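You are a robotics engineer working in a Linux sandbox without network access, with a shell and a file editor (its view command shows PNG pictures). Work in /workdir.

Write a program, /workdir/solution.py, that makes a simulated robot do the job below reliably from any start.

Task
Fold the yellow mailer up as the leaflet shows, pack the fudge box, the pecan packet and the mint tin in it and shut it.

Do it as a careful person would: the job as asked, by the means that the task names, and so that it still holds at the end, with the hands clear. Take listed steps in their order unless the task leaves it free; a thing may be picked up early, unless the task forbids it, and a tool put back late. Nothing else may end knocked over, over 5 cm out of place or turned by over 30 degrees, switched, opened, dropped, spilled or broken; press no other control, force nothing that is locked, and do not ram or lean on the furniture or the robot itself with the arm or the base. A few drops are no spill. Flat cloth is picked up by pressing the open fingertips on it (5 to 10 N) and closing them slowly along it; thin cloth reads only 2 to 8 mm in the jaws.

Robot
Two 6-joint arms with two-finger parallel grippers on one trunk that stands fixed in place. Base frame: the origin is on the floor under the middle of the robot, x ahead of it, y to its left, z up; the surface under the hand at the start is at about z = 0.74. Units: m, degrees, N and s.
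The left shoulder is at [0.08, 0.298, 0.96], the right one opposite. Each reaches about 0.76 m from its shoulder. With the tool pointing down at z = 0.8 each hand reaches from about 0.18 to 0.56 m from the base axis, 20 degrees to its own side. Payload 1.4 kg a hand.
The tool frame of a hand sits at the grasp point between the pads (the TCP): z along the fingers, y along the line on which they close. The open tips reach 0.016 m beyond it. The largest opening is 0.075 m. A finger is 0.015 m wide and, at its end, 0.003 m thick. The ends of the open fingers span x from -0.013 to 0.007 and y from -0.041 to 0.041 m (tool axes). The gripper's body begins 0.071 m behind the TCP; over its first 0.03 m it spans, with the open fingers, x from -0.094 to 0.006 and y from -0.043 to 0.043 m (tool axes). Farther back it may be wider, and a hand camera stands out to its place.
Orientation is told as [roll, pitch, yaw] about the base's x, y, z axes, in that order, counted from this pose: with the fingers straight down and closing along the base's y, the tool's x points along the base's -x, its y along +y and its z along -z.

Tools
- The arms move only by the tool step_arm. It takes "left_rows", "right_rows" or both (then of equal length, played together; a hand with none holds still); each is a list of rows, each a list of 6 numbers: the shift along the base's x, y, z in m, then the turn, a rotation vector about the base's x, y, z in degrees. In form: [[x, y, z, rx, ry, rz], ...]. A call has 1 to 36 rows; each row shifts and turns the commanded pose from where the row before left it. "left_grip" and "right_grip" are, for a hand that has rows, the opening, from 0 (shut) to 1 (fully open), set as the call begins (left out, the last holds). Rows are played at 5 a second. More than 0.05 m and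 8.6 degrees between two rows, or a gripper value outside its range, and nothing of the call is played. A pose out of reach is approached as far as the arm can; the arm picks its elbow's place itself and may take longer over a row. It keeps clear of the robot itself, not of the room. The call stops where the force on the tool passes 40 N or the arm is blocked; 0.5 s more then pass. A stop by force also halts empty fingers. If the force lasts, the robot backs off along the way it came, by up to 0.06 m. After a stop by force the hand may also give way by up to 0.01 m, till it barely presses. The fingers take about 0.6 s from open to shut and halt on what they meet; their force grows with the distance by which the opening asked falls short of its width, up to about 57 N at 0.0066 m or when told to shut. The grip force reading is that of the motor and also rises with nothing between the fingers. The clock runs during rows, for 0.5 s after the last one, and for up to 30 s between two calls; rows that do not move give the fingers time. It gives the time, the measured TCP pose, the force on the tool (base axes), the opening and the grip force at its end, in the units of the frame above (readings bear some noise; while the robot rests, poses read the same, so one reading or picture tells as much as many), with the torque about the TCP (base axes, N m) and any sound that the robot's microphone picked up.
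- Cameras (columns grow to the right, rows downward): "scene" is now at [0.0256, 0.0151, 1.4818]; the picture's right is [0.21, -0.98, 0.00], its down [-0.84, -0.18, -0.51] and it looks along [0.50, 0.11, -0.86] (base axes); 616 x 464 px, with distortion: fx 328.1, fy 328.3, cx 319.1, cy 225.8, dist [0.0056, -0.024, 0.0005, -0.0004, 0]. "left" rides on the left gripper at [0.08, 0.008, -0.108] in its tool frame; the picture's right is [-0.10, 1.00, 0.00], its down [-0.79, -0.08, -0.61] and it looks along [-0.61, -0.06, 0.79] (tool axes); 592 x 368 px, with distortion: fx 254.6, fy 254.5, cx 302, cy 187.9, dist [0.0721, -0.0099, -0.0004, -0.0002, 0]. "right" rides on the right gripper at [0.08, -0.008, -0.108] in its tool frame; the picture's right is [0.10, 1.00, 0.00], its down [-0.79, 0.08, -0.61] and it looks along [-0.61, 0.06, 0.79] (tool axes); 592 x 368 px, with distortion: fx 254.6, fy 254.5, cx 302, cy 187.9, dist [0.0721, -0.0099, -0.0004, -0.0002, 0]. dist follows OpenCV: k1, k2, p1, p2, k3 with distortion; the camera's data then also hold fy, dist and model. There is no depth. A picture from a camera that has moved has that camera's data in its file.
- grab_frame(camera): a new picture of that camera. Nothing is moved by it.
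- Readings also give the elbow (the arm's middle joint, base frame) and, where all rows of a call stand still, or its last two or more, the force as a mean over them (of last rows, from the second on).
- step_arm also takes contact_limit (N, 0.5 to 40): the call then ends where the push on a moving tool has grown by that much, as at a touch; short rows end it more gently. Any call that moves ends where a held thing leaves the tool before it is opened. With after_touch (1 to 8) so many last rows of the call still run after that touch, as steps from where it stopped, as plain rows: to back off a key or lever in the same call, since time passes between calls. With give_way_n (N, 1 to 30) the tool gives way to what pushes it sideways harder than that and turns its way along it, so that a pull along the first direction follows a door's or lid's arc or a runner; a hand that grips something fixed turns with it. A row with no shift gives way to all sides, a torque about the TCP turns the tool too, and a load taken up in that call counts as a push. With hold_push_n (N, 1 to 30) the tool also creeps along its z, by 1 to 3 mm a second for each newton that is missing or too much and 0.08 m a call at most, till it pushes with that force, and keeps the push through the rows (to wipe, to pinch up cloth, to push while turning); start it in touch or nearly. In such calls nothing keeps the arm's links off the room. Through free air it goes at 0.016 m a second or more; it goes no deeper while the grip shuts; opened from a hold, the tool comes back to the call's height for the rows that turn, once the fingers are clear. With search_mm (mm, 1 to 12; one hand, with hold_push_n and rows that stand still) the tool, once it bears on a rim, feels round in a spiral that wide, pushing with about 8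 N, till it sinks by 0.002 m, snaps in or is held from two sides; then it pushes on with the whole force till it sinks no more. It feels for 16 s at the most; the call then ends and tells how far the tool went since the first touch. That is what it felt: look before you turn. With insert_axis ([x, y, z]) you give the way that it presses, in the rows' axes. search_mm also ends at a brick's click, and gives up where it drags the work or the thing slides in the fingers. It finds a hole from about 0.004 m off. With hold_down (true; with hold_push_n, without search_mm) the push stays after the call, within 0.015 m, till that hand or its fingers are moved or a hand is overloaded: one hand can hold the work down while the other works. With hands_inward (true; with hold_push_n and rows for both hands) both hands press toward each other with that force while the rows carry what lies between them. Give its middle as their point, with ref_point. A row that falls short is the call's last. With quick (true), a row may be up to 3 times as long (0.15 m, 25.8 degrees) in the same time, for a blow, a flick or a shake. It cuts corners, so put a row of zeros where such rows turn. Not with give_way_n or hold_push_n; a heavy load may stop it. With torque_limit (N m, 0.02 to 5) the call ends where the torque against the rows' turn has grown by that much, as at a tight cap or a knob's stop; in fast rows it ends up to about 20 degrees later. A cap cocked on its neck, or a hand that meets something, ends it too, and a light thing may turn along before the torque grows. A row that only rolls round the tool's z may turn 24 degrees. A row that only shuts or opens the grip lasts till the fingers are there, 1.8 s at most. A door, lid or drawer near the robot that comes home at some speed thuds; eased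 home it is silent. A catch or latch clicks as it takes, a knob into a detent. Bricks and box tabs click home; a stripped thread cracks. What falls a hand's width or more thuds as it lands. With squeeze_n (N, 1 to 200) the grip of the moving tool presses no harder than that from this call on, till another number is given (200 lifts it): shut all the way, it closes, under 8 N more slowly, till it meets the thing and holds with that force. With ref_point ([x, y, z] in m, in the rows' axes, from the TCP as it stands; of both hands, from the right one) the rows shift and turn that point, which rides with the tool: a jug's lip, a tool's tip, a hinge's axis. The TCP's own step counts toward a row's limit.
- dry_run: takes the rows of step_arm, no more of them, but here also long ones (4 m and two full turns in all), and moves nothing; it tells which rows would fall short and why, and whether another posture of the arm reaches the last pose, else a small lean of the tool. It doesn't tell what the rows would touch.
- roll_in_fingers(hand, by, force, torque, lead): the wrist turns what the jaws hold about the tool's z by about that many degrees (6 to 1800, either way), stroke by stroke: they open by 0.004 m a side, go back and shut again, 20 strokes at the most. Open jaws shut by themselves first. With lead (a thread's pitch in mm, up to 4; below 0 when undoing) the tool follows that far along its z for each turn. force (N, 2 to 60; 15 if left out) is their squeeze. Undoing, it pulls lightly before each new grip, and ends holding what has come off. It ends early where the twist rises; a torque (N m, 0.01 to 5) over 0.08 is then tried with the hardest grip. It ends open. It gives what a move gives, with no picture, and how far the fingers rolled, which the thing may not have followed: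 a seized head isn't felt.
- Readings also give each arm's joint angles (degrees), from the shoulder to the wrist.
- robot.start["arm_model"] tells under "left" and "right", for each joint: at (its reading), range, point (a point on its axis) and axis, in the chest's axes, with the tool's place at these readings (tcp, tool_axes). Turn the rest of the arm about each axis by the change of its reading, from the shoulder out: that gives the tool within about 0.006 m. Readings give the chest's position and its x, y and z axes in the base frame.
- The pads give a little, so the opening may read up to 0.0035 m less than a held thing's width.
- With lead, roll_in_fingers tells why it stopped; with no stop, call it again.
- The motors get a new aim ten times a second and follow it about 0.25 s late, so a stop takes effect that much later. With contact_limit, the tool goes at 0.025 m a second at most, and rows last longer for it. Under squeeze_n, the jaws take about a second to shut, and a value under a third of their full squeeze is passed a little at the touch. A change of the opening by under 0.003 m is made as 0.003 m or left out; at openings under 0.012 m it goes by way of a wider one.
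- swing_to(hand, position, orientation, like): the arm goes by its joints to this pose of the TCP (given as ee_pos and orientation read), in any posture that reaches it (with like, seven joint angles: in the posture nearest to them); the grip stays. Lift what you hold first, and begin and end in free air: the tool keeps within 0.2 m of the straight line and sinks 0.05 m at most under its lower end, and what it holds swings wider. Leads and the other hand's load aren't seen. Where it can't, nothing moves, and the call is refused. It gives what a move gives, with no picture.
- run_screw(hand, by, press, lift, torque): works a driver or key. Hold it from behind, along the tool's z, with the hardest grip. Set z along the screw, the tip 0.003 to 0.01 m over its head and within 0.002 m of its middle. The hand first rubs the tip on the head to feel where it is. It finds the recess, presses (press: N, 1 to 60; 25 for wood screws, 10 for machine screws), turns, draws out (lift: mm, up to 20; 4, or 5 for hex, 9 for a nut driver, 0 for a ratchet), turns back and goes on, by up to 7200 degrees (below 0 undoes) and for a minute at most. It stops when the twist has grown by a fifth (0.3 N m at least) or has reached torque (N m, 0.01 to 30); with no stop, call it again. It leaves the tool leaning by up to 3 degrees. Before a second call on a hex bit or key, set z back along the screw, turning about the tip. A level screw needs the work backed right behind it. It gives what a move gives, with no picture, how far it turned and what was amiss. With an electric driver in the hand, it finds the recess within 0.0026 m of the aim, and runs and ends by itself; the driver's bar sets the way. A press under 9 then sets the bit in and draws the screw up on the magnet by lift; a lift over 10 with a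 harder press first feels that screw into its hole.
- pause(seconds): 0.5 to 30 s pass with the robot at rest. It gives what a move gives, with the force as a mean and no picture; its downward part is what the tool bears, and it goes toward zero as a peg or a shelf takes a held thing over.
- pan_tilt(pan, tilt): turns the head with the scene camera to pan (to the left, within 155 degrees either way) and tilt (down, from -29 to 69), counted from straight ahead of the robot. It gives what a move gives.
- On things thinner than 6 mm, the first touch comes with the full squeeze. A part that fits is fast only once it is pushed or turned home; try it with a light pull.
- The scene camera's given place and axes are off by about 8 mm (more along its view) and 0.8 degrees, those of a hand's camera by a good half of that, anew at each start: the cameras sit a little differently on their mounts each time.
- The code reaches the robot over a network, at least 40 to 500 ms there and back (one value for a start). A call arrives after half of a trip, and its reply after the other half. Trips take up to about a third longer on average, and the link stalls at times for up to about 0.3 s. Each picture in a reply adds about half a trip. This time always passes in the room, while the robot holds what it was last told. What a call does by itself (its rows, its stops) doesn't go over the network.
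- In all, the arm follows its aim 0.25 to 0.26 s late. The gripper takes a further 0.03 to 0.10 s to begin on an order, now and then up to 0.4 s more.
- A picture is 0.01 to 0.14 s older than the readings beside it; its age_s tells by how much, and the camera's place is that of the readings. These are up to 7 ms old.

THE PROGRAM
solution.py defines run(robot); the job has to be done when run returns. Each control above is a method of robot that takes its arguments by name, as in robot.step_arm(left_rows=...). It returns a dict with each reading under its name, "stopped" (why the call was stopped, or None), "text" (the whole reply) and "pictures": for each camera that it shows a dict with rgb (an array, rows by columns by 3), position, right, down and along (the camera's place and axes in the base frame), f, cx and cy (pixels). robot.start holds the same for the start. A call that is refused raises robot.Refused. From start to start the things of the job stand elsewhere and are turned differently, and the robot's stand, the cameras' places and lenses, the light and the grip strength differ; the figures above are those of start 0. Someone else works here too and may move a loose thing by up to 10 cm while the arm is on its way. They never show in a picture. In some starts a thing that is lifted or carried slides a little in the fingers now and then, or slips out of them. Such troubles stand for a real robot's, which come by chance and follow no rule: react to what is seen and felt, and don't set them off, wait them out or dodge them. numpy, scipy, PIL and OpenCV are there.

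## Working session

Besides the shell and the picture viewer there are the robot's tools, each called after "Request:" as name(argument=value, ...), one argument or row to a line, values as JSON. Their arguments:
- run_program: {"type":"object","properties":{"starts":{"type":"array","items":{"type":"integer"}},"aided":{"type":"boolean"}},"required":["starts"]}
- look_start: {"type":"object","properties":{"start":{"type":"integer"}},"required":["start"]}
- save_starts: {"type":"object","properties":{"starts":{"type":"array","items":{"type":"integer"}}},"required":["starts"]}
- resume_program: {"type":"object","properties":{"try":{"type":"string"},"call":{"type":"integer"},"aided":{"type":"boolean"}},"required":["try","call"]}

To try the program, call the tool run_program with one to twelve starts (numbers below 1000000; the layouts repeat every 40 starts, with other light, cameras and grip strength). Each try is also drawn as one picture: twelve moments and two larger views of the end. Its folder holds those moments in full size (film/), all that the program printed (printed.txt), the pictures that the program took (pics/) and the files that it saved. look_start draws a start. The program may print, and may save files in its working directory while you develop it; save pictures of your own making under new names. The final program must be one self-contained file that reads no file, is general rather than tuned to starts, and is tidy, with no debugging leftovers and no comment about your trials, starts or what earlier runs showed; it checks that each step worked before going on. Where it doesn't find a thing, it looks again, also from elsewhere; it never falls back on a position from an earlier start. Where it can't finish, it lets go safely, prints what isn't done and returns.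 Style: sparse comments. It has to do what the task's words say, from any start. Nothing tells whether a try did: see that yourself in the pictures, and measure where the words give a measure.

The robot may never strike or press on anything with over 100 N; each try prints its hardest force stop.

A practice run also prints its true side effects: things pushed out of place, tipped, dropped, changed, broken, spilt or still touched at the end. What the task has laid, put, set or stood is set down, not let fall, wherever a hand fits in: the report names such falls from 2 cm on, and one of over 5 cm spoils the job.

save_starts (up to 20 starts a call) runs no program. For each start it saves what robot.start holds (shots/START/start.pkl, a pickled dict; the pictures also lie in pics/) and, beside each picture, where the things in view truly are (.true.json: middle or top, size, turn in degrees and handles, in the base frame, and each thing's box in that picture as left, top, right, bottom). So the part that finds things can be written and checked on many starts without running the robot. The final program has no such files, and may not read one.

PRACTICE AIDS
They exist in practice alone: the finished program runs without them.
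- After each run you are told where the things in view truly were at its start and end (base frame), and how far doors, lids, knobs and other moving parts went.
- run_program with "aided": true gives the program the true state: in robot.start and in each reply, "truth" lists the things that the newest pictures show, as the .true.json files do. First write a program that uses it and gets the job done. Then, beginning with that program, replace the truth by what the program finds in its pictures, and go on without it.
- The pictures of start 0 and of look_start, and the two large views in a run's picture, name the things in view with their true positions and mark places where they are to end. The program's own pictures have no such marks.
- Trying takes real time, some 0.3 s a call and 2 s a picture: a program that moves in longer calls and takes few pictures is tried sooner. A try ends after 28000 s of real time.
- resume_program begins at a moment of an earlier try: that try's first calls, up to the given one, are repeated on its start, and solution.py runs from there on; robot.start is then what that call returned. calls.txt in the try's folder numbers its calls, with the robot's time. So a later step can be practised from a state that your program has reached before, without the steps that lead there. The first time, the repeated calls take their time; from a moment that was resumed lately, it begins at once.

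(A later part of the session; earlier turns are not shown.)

View /workdir/tmp/m.png

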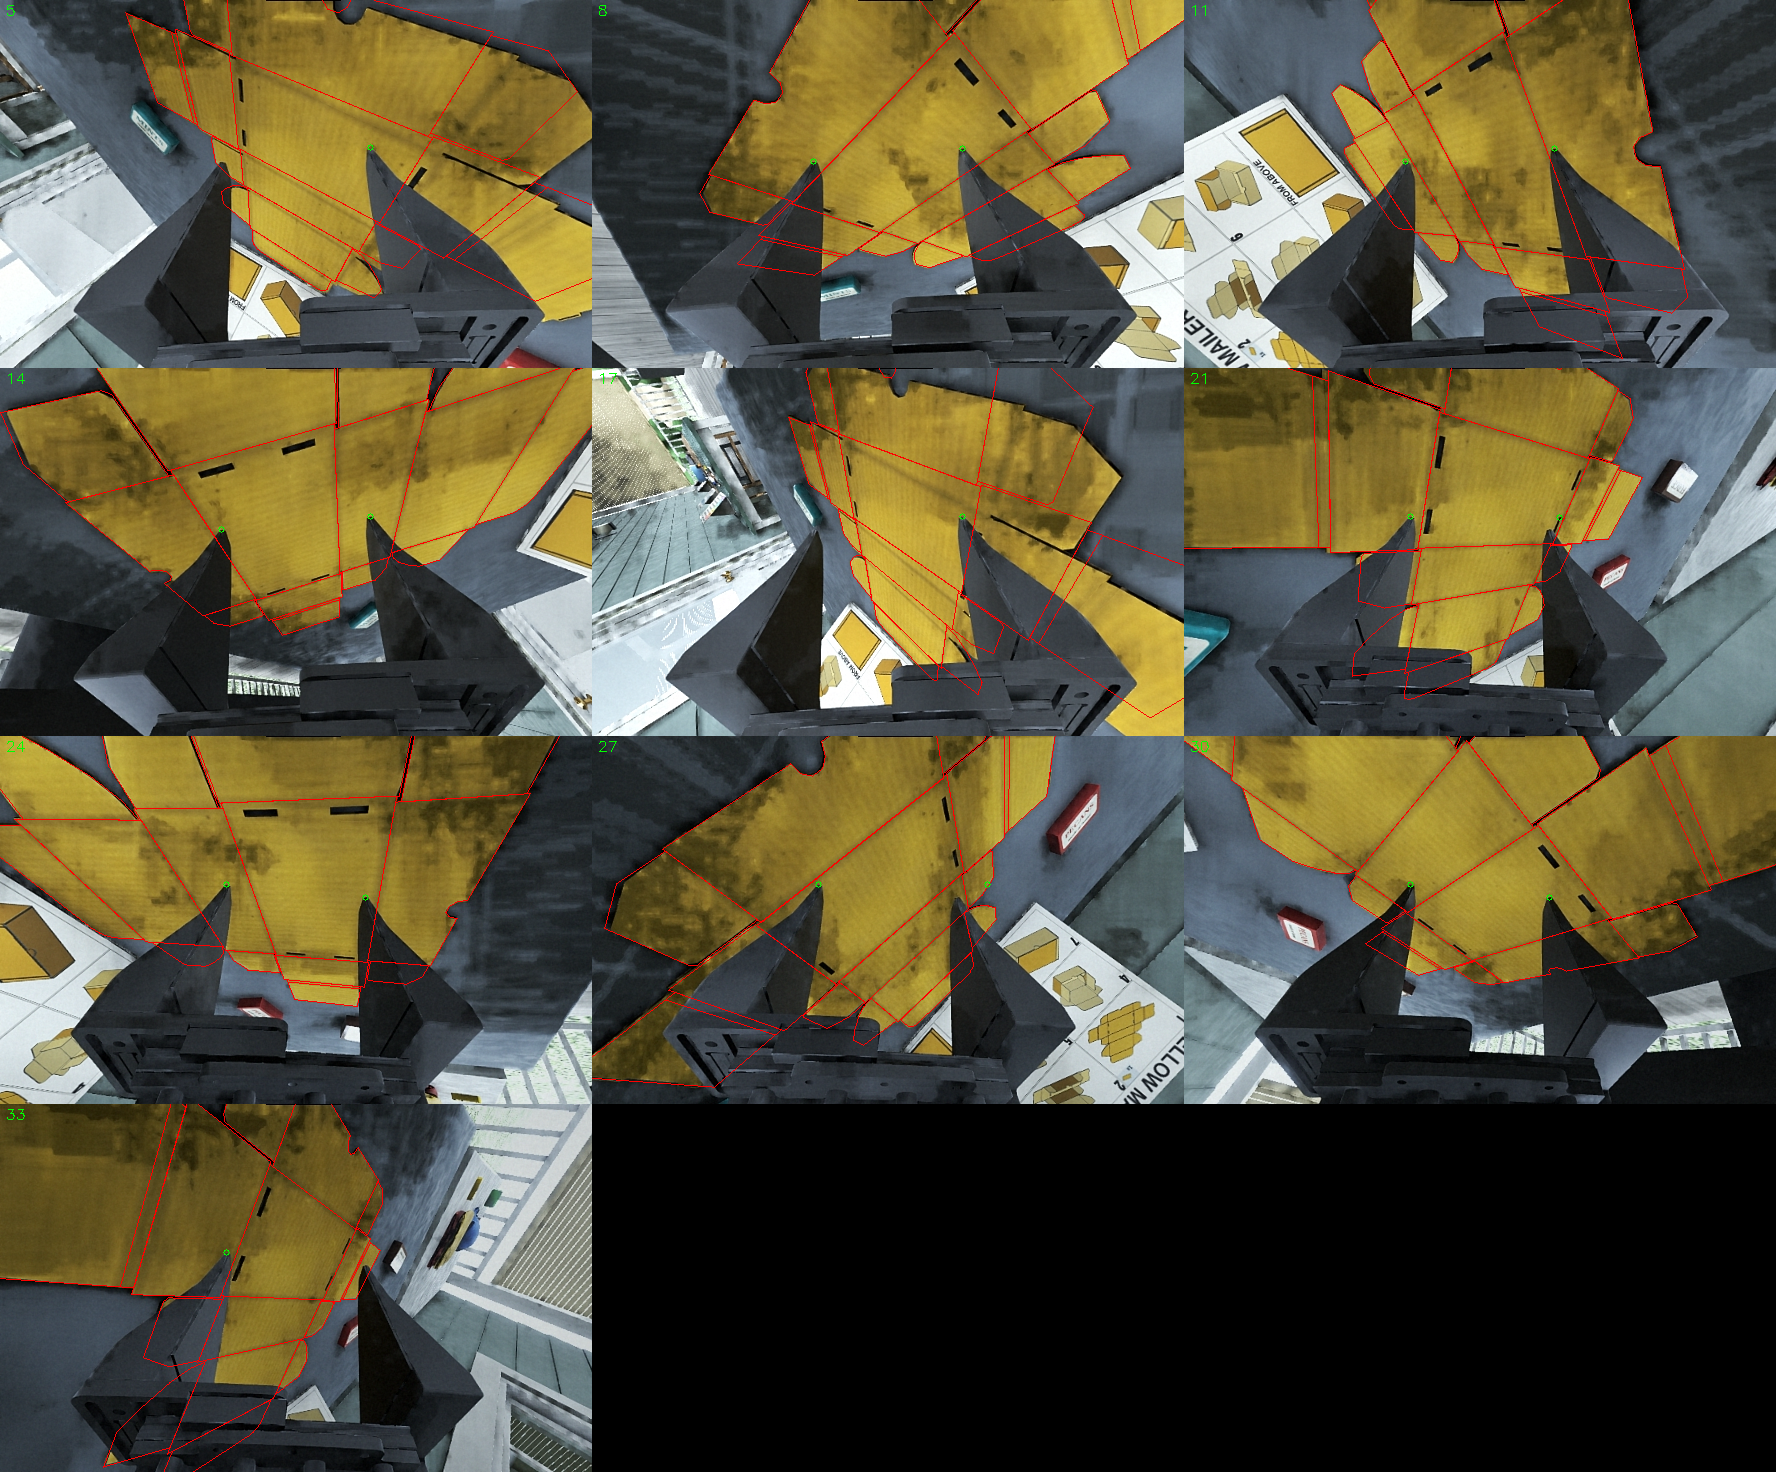

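```bash
cd /workdir && ls && wc -l core.py see.py sight.py steps.py pack.py job.py full.py && cat sight.py
```

```text
__pycache__
bak
build.py
core.py
dbg.py
dev.py
dev2.py
ed.py
fake.py
final.py
full.py
geo.py
job.py
kin.py
last.sh
lidlog.sh
lk.sh
locklog.sh
model.py
mont.py
old
pack.py
pics
runs
see.py
shots
sight.py
solution.py
start0
steps.py
tmp
vis0.py
  298 core.py
  329 see.py
  175 sight.py
  647 steps.py
  203 pack.py
  235 job.py
    6 full.py
 1893 total
from see import *

VANTAGES = (55, 90, 180, .13), (75, 150, 120, .1), (55, 135, 230, .11), (70, 110, 70, .11), (40, 80, 170, .14)


def apart(shape, t, yaw):
    """How far, in mm, the mailer's flaps lie from where that place and turn would have them."""
    return np.linalg.norm(shape.t - t) / MM + 2 * abs(wrap(shape.yaw - yaw))


def hand_axes(back, camera):
    """Tool axes from the direction fingertip to wrist and the side on which the camera is to be."""
    z = -unit(back)
    x = unit(camera - z * (z @ camera))
    return np.array([x, np.cross(z, x), z]).T


def slope(elevation, azimuth):
    return np.array([cos(elevation) * cos(azimuth), cos(elevation) * sin(azimuth), sin(elevation)])


def vantage(target, back, camera, distance):
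    """A pose from which a hand's camera sees the target past the fingertips."""
    R = hand_axes(back, camera)
    return target - distance * R @ unit([-.082, 0, .124]), R


class Sight(Body):
    """Keeps the mailer's frame (t, R), and fits the arms and cameras to pictures of the flat blank."""

    def __init__(self, robot):
        super().__init__(robot)
        self.start = {key: robot.start[key] for key in ('arm_model', 'chest axes', 'chest position')}
        self.error = {h: np.zeros(18) for h in HANDS}
        self.scene_error, self.backdrop = (np.zeros(3), np.eye(3)), 0
        self.angles, self.doubts = dict.fromkeys(PANELS, 0.), {}

    def mount(self, hand, error):
        """A hand camera's place and axes, seen from the fingertips."""
        s = -SIGN[hand]
        along = unit([-.609, -.06 * s, .791])
        right = unit(np.cross([-.787, -.078 * s, -.612], along))
        return [.08, .0078 * s, -.1083] - TIP + error[12:15], rotation(error[15:]) @ np.array([right, np.cross(along, right), along]).T

    def look(self, camera):
        return self.view(camera, self.call('grab_frame', camera=camera)['pictures'][camera])

    def view(self, camera, picture):
        view = View(picture)
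        if camera == 'scene':
            view.p, view.R = view.p + self.scene_error[0], self.scene_error[1] @ view.R
            view.hidden |= self.backdrop
            for hand in HANDS:
                (tip, R), elbow = self.felt(hand), np.array(self.reply[hand + '_elbow'])
                view.hide_hand(tip, R, self.reply[hand + '_grip_width'], 4)
                for limb in ((self.arm[hand].real.points[0], elbow, .075), (elbow, tip + R @ [-.04, 0, -.25], .07), (tip + R @ [-.04, 0, -.13], tip + R @ [-.06, 0, -.22], .08),
                             (tip + R @ [0, 0, -.128], tip + R @ [.083, 0, -.128], .028)):
                    view.hide_limb(*limb)
            return view
        arm = self.arm[camera]
        place, axes = self.mount(camera, np.zeros(18))
        view.q = arm.read.solve(view.p - view.R @ axes.T @ place, view.R @ axes.T, arm.joints(self.reply), .1)[0]
        view.tip, view.tool = arm.place(view.q)
        place, axes = self.mount(camera, self.error[camera])
        view.p, view.R = view.tip + view.tool @ place, view.tool @ axes
        return view

    def note_backdrop(self, view, leaflet):
        """Keeps which pixels tell nothing of the mailer: the robot's chest, and yellow things beyond the work."""
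        x, y = np.meshgrid(*map(np.arange, view.hidden.shape[::-1]))
        ground = view.on_plane(np.stack([x, y], -1), TABLE).reshape(*x.shape, 3)
        beyond = ((ground - leaflet[0]) @ unit(np.cross(leaflet[1] - leaflet[0], Z)) > .008) | (abs(ground[..., 1]) > .58)
        self.backdrop = cv2.dilate(np.uint8(beyond & (view.share > .33)), np.ones((5, 5))) | (ground[..., 0] < .21)

    def away(self, *hands):
        self.play({h: self.swing(h, np.array([.25, -SIGN[h] * .45, 1.]), turn(Y, -20) @ DOWN) for h in hands or HANDS})

    def shoot(self, hand):
        view, width = self.look(hand), self.reply[hand + '_grip_width']
        corners = [np.array([.0065, s * (width / 2 + .001), 0]) for s in ((-1, 1) if width > .01 else (0,))]
        tips = [(corner, view.apex(view.project(view.tip + view.tool @ corner))) for corner in corners]
        view.hide_hand(view.tip, view.tool, width)
        t, yaw, _ = find_blank(view, self.t, 48, self.yaw() + np.arange(-8, 9, 2))
        R = turn(Z, yaw)
        if place_camera(view, t, R) >= 80:
            return dict(hand=hand, q=view.q, p=R.T @ (view.p - t), R=R.T @ view.R, lens=(view.K, view.dist), tips=[tip for tip in tips if tip[1] is not None])

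    def yaw(self):
        return np.degrees(np.arctan2(self.R[1, 0], self.R[0, 0]))

    def adjust(self, shots, seen_from_above):
        """Fits the arms' errors and the blank's place to the hand cameras' shots."""
        spread = np.r_[[.035] * 6, [.003] * 3, [.009] * 3, [.007] * 3, [.008] * 3]
        lens = View.__new__(View)

        def unpack(x):
            return dict(zip(HANDS, x[:36].reshape(2, 18) * spread)), seen_from_above.t + np.r_[.02 * x[36:38], 0], turn(Z, seen_from_above.yaw + 3 * x[38])

        def residuals(x):
            errors, t, R = unpack(x)
            chains, parts = {h: Chain(self.start, h, errors[h][:12]) for h in HANDS}, [x / 1.5]
            for shot in shots:
                tip, tool = chains[shot['hand']].forward(shot['q'])[:2]
                (lens.p, lens.R), (lens.K, lens.dist) = self.mount(shot['hand'], errors[shot['hand']]), shot['lens']
                seen = R @ shot['R'] @ lens.R.T
                parts += [(t + R @ shot['p'] - seen @ lens.p - tip) / .002, rotvec(seen @ tool.T) / .008]
                parts += [(lens.project(corner) - pixel) / .7 for corner, pixel in shot['tips']]
            return np.concatenate(parts)
        self.error, self.t, self.R = unpack(least_squares(residuals, np.zeros(39), 5))
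        for h in HANDS:
            self.arm[h].real = Chain(self.start, h, self.error[h][:12])

    def survey(self):
        """Finds the flat blank and the leaflet from above, then fits both arms and all cameras to the blank."""
        self.away()
        scene = self.look('scene')
        t, yaw, share = find_blank(scene, (.42, 0), 320, range(0, 360, 4))
        if share < .65:
            raise Trouble('the flat mailer is not in sight')
        blank, shots = Shape(scene, t, yaw, self.angles).fitted(self.angles, {}), []
        self.t, self.R = blank.t, turn(Z, blank.yaw)
        self.align(scene)
        for hand in HANDS:
            s = -SIGN[hand]
            for elevation, azimuth, camera, distance in VANTAGES:
                for pull in (0, .04, .08, .12):
                    target = self.t + self.R @ [0, .02, 0] + pull * unit((self.arm[hand].real.points[0] - self.t) * [1, 1, 0])
                    try:
                        self.play({hand: self.swing(hand, *vantage(target, slope(elevation, s * azimuth), slope(0, s * camera), distance))}, 3, **{hand + '_grip': 1})
                    except OutOfReach:
                        continue
                    shot = self.shoot(hand)
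                    if apart(find_mailer(self.look('scene'), blank.t, blank.yaw, self.angles, {})[0], blank.t, blank.yaw) > 12:
                        raise Moved('the mailer has moved')
                    if shot:
                        shots.append(shot)
                        self.adjust(shots, blank)
                    break
            self.away(hand)
            if sum(shot['hand'] == hand for shot in shots) < 2:
                raise Trouble(f'the {hand} camera does not see the mailer')
        scene = self.look('scene')
        if apart(find_mailer(scene, blank.t, blank.yaw, self.angles, {})[0], blank.t, blank.yaw) > 4:
            raise Moved('the mailer has moved')
        self.align(scene)
        self.surveyed()

    def align(self, scene):
        """Fits the scene camera to the blank, and finds the leaflet with it."""
        place_camera(scene, self.t, self.R, (.01, .025))
        self.scene_error = scene.p - scene.told[0], scene.R @ scene.told[1].T
        score, foot = find_leaflet(scene)
        if score < .8:
            raise Trouble('the leaflet is not in sight')
        self.foot, self.edge = foot, foot[:, 0].mean() - .46
        self.note_backdrop(scene, foot)

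    def expect(self, panel, angle, doubt=3):
        self.angles[panel], self.doubts[panel] = angle, doubt

    def glance(self):
        shape, share = find_mailer(self.look('scene'), self.t, self.yaw(), self.angles, self.doubts)
        self.seen(shape, share)
        return shape, share

    def locate(self):
        """Finds the mailer and the angles of its doubtful panels from above; tells how far it is from where it was thought to be."""
        shape, share = self.glance()
        if share < .6:
            raise Trouble('the mailer does not look as it should')
        moved = apart(shape, self.t, self.yaw())
        self.t, self.R = shape.t, turn(Z, shape.yaw)
        self.angles.update({name: shape.angles[name] for name, doubt in self.doubts.items() if doubt > 5})
        self.doubts = {name: min(doubt, 10) for name, doubt in self.doubts.items()}
        return moved
```

```bash
cd /workdir && cat see.py
```

```text
from core import *
from scipy.ndimage import map_coordinates

TABLE = .74
MM = .001
HALF = 1.35
ITEMS = {'fudge box': (85, 48, 18), 'pecan packet': (75, 50, 17), 'mint tin': (70, 44, 17)}
REDNESS = {'fudge box': (-.04, .39), 'pecan packet': (.39, 2), 'mint tin': (-2, -.12)}
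FINGER = (0, .01, .002), (.05, .052, .02), (.075, .105, .035), (.095, .105, .04)


def mirrored(half):
    return half + [(-x, y) for x, y in half[::-1]]


def make_panels():
    """Each panel's parent, a point and the direction of its crease, and its outline, in mm on the flat blank."""
    panels = {
        'base': (None, (0, 0), X, mirrored([(93.4, -54), (93.4, 54)])),
        'front': ('base', (0, -54), -X, mirrored([(4, -108.6), (9, -112.5), (11, -119), (90, -119), (90, -54)])),
        'back': ('base', (0, 54), X, mirrored([(90, 54), (90, 119)])),
        'lid': ('back', (0, 119), X, mirrored([(82, 119), (82, 223.7)])),
        'flap': ('lid', (0, 223.7), X, mirrored([(77, 223.7), (77, 264), (74.6, 273), (68, 279.4), (59, 281.8)]))}
    ear = [(90, 57), (136, 57), (138.3, 60), (138.3, 104), (116, 117), (90, 117.5)]
    wing = [(82, 121), (95, 124), (110, 134), (125, 150), (137.7, 168), (137.7, 199), (82, 216.5)]
    for side, s in SIGN.items():
        for name, parent, outline in (
                ('front ear', 'front', [(x, -y) for x, y in ear]), ('back ear', 'back', ear), ('wing', 'lid', wing),
                ('wall', 'base', [(93.4, -55.4), (158.3, -55.4), (158.3, 55.4), (93.4, 55.4)]),
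                ('rim', side + ' wall', [(158.3, -50.8), (165.1, -50.8), (165.1, 50.8), (158.3, 50.8)]),
                ('liner', side + ' rim', [(165.1, -50.8), (228, -49.5), (228, 49.5), (165.1, 50.8)])):
            panels[f'{side} {name}'] = parent, (s * outline[0][0], 0), -s * Y, [(s * x, y) for x, y in outline]
    for name, (parent, point, axis, outline) in panels.items():
        order = 1 if cv2.contourArea(np.float32(outline), True) > 0 else -1
        panels[name] = parent, np.r_[point, 0.], axis, np.c_[outline[::order], np.zeros(len(outline))]
    return panels


PANELS = make_panels()


def fold(angles):
    """Each panel's axes and origin in the mailer's frame."""
    frames = {'base': (np.eye(3), HALF * Z)}
    for name, (parent, point, axis, _) in PANELS.items():
        if parent:
            (R, t), bend = frames[parent], turn(axis, angles.get(name, 0))
            frames[name] = R @ bend, t + R @ (point - bend @ point)
    return frames


def border(outline, step=4):
    """Points along an outline, with its directions and the outward ones."""
    marks = []
    for a, b in zip(outline, np.roll(outline, -1, 0)):
        n = max(1, int(np.linalg.norm(b - a) / step))
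        marks += [(a + (b - a) * (k + .5) / n, unit(b - a), np.cross(unit(b - a), Z)) for k in range(n)]
    return np.swapaxes(marks, 0, 1)


BORDERS = {name: border(panel[3]) for name, panel in PANELS.items()}


def least_squares(residuals, x, rounds=3):
    for _ in range(rounds):
        r = residuals(x)
        J = np.array([residuals(x + 1e-5 * e) - r for e in np.eye(len(x))]).T / 1e-5
        w = (1 + r ** 2 / 4) ** -.5
        x = x - np.linalg.lstsq(J * w[:, None], r * w, rcond=None)[0]
    return x


class View:
    """A picture with its camera."""

    def __init__(self, picture):
        self.rgb = picture['rgb']
        self.p = np.array(picture['position'], float)
        self.R = Rotation.from_matrix(np.array([picture[k] for k in ('right', 'down', 'along')]).T).as_matrix()
        self.told = self.p, self.R
        self.K = np.array([[picture['f'], 0, picture['cx']], [0, picture.get('fy', picture['f']), picture['cy']], [0, 0, 1.]])
        self.dist = np.array(picture.get('dist', [0] * 5), float)
        r, g, b = np.moveaxis(self.rgb.astype(np.float32), 2, 0)
        self.yellow = np.minimum(r, 1.4 * g) - b
        self.share = self.yellow / (np.maximum(r, g) + 12)
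        self.hidden = np.zeros(r.shape, np.uint8)

    def project(self, points):
        c = (points - self.p) @ self.R
        x, y = np.moveaxis(c[..., :2] / np.maximum(c[..., 2:], .001), -1, 0)
        k1, k2, p1, p2, k3 = self.dist
        r = np.minimum(x * x + y * y, 3)
        gain = 1 + r * (k1 + r * (k2 + r * k3))
        bent = np.stack([x * gain + 2 * p1 * x * y + p2 * (r + 2 * x * x), y * gain + 2 * p2 * x * y + p1 * (r + 2 * y * y)], -1)
        return np.clip(bent * np.diag(self.K)[:2] + self.K[:2, 2], -3000, 3000)

    def on_plane(self, pixels, z):
        flat = cv2.undistortPoints(np.array(pixels, float).reshape(-1, 1, 2), self.K, self.dist).reshape(-1, 2)
        rays = np.c_[flat, np.ones(len(flat))] @ self.R.T
        return self.p + rays * (z - self.p[2]) / rays[:, 2:]

    def sample(self, image, pixels, outside=0):
        return map_coordinates(image, [pixels[..., 1], pixels[..., 0]], order=1, cval=outside, output=np.float32)

    def evidence(self):
        return np.float32(np.where(self.share > .42, 1, np.where(self.rgb.max(2) > 30, -1, 0)) * (self.hidden == 0))

    def clear(self, pixels):
        return self.sample(self.hidden, pixels, 1) == 0

    def grid(self, middle, reach, cell, z):
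        """The points of a level grid about the middle, and their pixels; reach and cell are in mm."""
        x, y = np.meshgrid(*[m + MM * cell * np.arange(-(r // cell), r // cell + 1) for m, r in zip(middle, reach * np.ones(2))])
        points = np.stack([x, y, np.full(x.shape, z)], -1)
        return points, self.project(points)

    def hide_limb(self, a, b, radius):
        for point in np.linspace(a, b, 12):
            cv2.circle(self.hidden, np.int32(self.project(point)), int(radius * self.K[0, 0] / max((point - self.p) @ self.R[:, 2], .1)), 1, -1)

    def hide_hand(self, tip, R, width, margin=8):
        mask = np.zeros_like(self.hidden)
        parts = [[(x, y, -up) for up in (.078, .11) for x in (-.105, .006) for y in (-.055, .055)]]
        for s in (-1, 1):
            parts.append([point for up, back, thick in FINGER for point in ((.005, s * width / 2, -up), (.005, s * (width / 2 + thick), -up), (-back, s * width / 2, -up))])
        for part in parts:
            cv2.fillConvexPoly(mask, cv2.convexHull(np.int32(self.project(tip + np.array(part) @ R.T))), 1)
        self.hidden |= cv2.dilate(mask, np.ones((2 * margin + 1,) * 2))

    def apex(self, near):
        """Where a fingertip ends in front of the card, close to that pixel."""
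        u, v = np.meshgrid(near[0] + np.arange(-30, 30, .25), near[1] + np.arange(-26, 26, .25))
        yellow = self.sample(self.yellow, np.stack([u, v], -1))
        card = self.sample(self.share, np.stack([u, v], -1)) > .45
        if card.mean() < .5:
            return None
        level = cv2.blur(yellow * card, (41, 41)) / (cv2.blur(np.float32(card), (41, 41)) + 1e-6)
        labels = cv2.connectedComponents(np.uint8(yellow <= np.maximum(.55 * level, 15)))[1]
        finger = labels == np.bincount(labels[-1][labels[-1] > 0], minlength=2)[1:].argmax() + 1
        if not finger.any():
            return None
        top = v[finger].min()
        end, stem = finger & (v < top + 1.5), finger & (abs(v - top - 6) < .5)
        if top < v.min() + 2 or not stem.any() or np.ptp(u[stem]) > 14 or abs(u[stem].mean() - u[end].mean()) > 4:
            return None
        return np.array([u[end].mean(), top])


def flat_shape(yaw, cell=4, size=300):
    image = np.zeros((2 * size // cell + 1,) * 2, np.float32)
    for panel in PANELS.values():
        cv2.fillPoly(image, [np.int32((panel[3] @ turn(Z, yaw).T + size)[:, :2] / cell * 16)], 1, shift=4)
    return image


def find_blank(view, middle, reach, yaws, cell=4):
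    """The place and turn at which the flat blank covers the yellow best, and the share of it that is seen yellow."""
    points, pixels = view.grid(middle, reach + 300, cell, TABLE + .0027)
    evidence = np.float32(np.where(view.sample(view.share, pixels) > .42, 1, -.4) * view.clear(pixels))
    best = -np.inf,
    for yaw in yaws:
        shape = flat_shape(yaw, cell)
        _, score, _, (i, j) = cv2.minMaxLoc(cv2.matchTemplate(evidence, shape, cv2.TM_CCORR))
        best = max(best, (score / shape.sum(), *points[j + 300 // cell, i + 300 // cell, :2], yaw))
    return np.array([best[1], best[2], TABLE]), best[3], best[0]


def flat_outline():
    shape, marks = flat_shape(0, 1), np.concatenate(list(BORDERS.values()), 1)
    outside = [shape[tuple(np.int32(np.round(marks[0] + d * marks[2] + 300))[:, 1::-1].T)] == 0 for d in (2, 4, 6)]
    return marks[:, np.all(outside, 0)]


OUTLINE = flat_outline()


def outward(view, points, along, out):
    """The pixels of points on an edge, the outward directions there, and the pixels per mm."""
    pixels = view.project(points)
    step = view.project(points + MM * along) - pixels
    scale = np.linalg.norm(step, axis=1, keepdims=True) + 1e-9
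    across = step[:, ::-1] * [1, -1] / scale
    return pixels, across * np.sign(((view.project(points + MM * out) - pixels) * across).sum(1, keepdims=True)), scale


def match_edge(view, pixels, across, reach):
    """For pixels of the card's outline: the nearby edge of the yellow, and which were found."""
    steps = np.arange(-reach - 3, reach + 3.1, .5)
    line = pixels[:, None] + across[:, None] * steps[:, None]
    yellow, share = view.sample(view.yellow, line), view.sample(view.share, line)
    rows = np.arange(len(pixels))[:, None]
    window = (yellow[:, 4:-8] - yellow[:, 8:-4]).argmax(1)[:, None] + np.arange(1, 12)
    slope = yellow[rows, window]
    offset = steps[window[:, 0]] + .5 * np.clip((slope - slope[:, -1:]) / (slope[:, :1] - slope[:, -1:] + .001), 0, 1).sum(1) - .25
    found = (share[rows, window][:, 0] > .45) & (share[rows, window][:, -1] < .3) & view.clear(line[rows, window]).all(1) & view.clear(pixels)
    return pixels + across * offset[:, None], found


def place_camera(view, t, R, spread=(.02, .05)):
    """Moves the camera to where it sees the flat blank as pictured; tells how much of the outline fits."""
    points, along, out = OUTLINE @ R.T
    points = t + MM * (points + 2 * HALF * Z)
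    p, axes, x = view.p, view.R, np.zeros(6)

    def residuals(x):
        view.p, view.R = p + spread[0] * x[:3], rotation(spread[1] * x[3:]) @ axes
        return np.r_[((view.project(points) - edge) * across * np.sqrt(np.minimum(scale, 1))).sum(1)[found] / max(.5, reach / 4), x]
    for reach in (20, 20, 12, 8, 4, 3):
        pixels, across, scale = outward(view, points, along, out)
        edge, found = match_edge(view, pixels, across, reach)
        x = least_squares(residuals, x)
        misfit = residuals(x)[:-6]
    return int((abs(misfit) < 2.5).sum())


class Shape:
    """The partly folded mailer as a camera sees it."""

    def __init__(self, view, t, yaw, angles):
        self.view, self.t, self.yaw, self.angles = view, t, yaw, angles
        self.faces, R = {}, turn(Z, yaw)
        for name, (axes, origin) in fold(angles).items():
            axes, origin = R @ axes, t + MM * R @ origin
            self.faces[name] = axes, origin + MM * HALF * axes[:, 2] * np.sign((view.p - origin) @ axes[:, 2])

    def changed(self, shift=0, yaw=0, angles={}):
        return Shape(self.view, self.t + shift, self.yaw + yaw, {**self.angles, **angles})

    def mask(self):
        mask = np.zeros_like(self.view.hidden)
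        for name, (axes, origin) in self.faces.items():
            cv2.fillPoly(mask, [np.int32(16 * self.view.project(origin + MM * PANELS[name][3] @ axes.T))], 1, shift=4)
        return mask

    def marks(self):
        return np.concatenate([BORDERS[name] @ axes.T * [[[MM]], [[1]], [[1]]] + np.outer(X, origin)[:, None] for name, (axes, origin) in self.faces.items()], 1)

    def score(self, evidence):
        return float(evidence[self.mask() > 0].sum())

    def slid(self, evidence, reach):
        """The best score within so many pixels, and the shape that is moved there."""
        mask = self.mask()
        left, top, width, height = cv2.boundingRect(mask)
        area = np.pad(evidence, reach)[top:top + height + 2 * reach, left:left + width + 2 * reach]
        _, score, _, place = cv2.minMaxLoc(cv2.matchTemplate(area, np.float32(mask[top:top + height, left:left + width]), cv2.TM_CCORR))
        middle = self.view.project(self.t + .02 * Z)
        return score, self.changed(np.diff(self.view.on_plane([middle, middle + place - reach], TABLE + .02), axis=0)[0])

    def fitted(self, expected, doubts):
        """The shape whose outline lies on the edges of the yellow, with its angles near those expected."""
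        names, shape = list(doubts), self
        spread = np.array([doubts[name] for name in names], float)
        x = np.r_[0, 0, 0, [(self.angles[name] - expected[name]) / doubts[name] for name in names]]

        def build(x):
            return self.changed(np.r_[.02 * x[:2], 0], 5 * x[2], dict(zip(names, [expected[name] for name in names] + spread * x[3:])))

        def residuals(x):
            return np.r_[((self.view.project(build(x).marks()[0][used]) - edge[used]) * across[used]).sum(1) / max(.7, reach / 3), x]
        for reach in (5, 3, 2):
            mask, (pixels, across, _) = shape.mask(), outward(self.view, *shape.marks())
            edge, used = match_edge(self.view, pixels, across, reach)
            for step in (-2.5, 2, 4):
                used &= (self.view.sample(mask, pixels + step * across) > .5) == (step < 0)
            x = least_squares(residuals, x, 2)
            shape = build(x)
        return shape


def find_mailer(view, t, yaw, expected, doubts):
    """The shape near the expected one that explains the yellow best, and the share of the yellow that it explains."""
    evidence, start = view.evidence(), Shape(view, t, yaw, expected)
    near = cv2.dilate(start.mask(), np.ones((101, 101)))
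    total, best = (evidence[near > 0] > 0).sum() + 1, (-np.inf, start)
    loose = [name for name in doubts if doubts[name] > 5]

    def bend(shape):
        for name in loose:
            tries = [shape.changed(angles={name: a}) for a in np.arange(-2.5, 2.6, .25) * doubts[name] + expected[name] if -6 < a < 115]
            shape = max(tries, key=lambda s: s.score(evidence) - 12 * ((s.angles[name] - expected[name]) / doubts[name]) ** 2)
        return shape
    for yaws, reach in (([0], 4), (range(-12, 13, 4), 25), (range(-60, 61, 6), 60)):
        backs = expected['back'] + doubts['back'] * np.arange(-1.5, 1.6, .75) if 'back' in loose else [expected['back']]
        shape = max((start.changed(0, a, {'back': back}).slid(evidence, reach) for a in yaws for back in backs), key=lambda found: found[0])[1]
        shape = bend(bend(shape).slid(evidence, 5)[1]).fitted(expected, doubts)
        best = max(best, (shape.score(evidence) / total, shape), key=lambda found: found[0])
        if best[0] > .9:
            break
    return best[1], best[0]


def find_leaflet(view):
    """The two ends of the foot of the white board that stands behind the work, or None."""
    points, pixels = view.grid((.72, 0), (260, 620), 4, TABLE)
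    white = np.log(view.sample(view.rgb.min(2), pixels) + 12)
    u, v = np.meshgrid(*[np.arange(-240, 241, 4)] * 2)
    best = 0, None
    for yaw in range(-24, 25, 2):
        depth, along = u * cos(yaw) + v * sin(yaw), v * cos(yaw) - u * sin(yaw)
        steps = [(abs(along - middle) < 45) * np.sign(depth) * (abs(depth) < 18) for middle in (-135, -45, 45, 135)]
        steps += [(abs(depth - 30) < 20) * np.sign(190 - end * along) * (abs(end * along - 190) < 30) * 1 for end in (-1, 1)]
        steps = np.array([cv2.filter2D(white, -1, np.float32(step / (step > 0).sum())) for step in steps])
        score = (steps[:4].min(0) + steps.mean(0)) * (abs(points[..., 1]) < .42)
        if score.max() > best[0]:
            best = score.max(), points[np.unravel_index(score.argmax(), score.shape)] + np.outer([-.19, .19], turn(Z, yaw)[:, 1])
    return best


def find_item(view, name, middle, reach, yaws, cell, floor=TABLE):
    """The score, place and turn of the best white label in a rim of that item's colour."""
    length, width, height = ITEMS[name]
    points, pixels = view.grid(middle, np.add(reach, 48), cell, floor + MM * height)
    image = np.stack([view.sample(view.rgb[..., k], pixels) for k in (0, 1)], -1) + 5
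    pale = np.log(image.min(2) + 7)
    u, v = np.meshgrid(*[cell * np.arange(-(48 // cell), 48 // cell + 1)] * 2)
    best, inner = (-np.inf,), (slice(48 // cell, -(48 // cell)),) * 2
    for yaw in yaws:
        a, b = u * cos(yaw) + v * sin(yaw), v * cos(yaw) - u * sin(yaw)
        sides = []
        for out, along in ((a - .435 * length, b / width), (-a - .435 * length, b / width), (b - .39 * width, a / length), (-b - .39 * width, a / length)):
            kernel = -out * np.exp(-out ** 2 / 14) * (abs(along) < .36)
            sides.append(cv2.filter2D(pale, -1, kernel / np.where(kernel > 0, kernel[kernel > 0].sum(), -kernel[kernel < 0].sum()))[inner])
        rim = cv2.filter2D(image, -1, np.float32(abs(np.maximum(abs(a) - .435 * length, abs(b) - .39 * width) - 4) < 4))[inner]
        redness = np.log(rim[..., 0] / rim[..., 1])
        score = (np.mean(sides, 0) + np.min(sides, 0)) * (redness > REDNESS[name][0]) * (redness < REDNESS[name][1])
        k = np.unravel_index(score.argmax(), score.shape)
        best = max(best, (score[k], points[inner][k] - MM * height * Z, yaw), key=lambda found: found[0])
    return best
```

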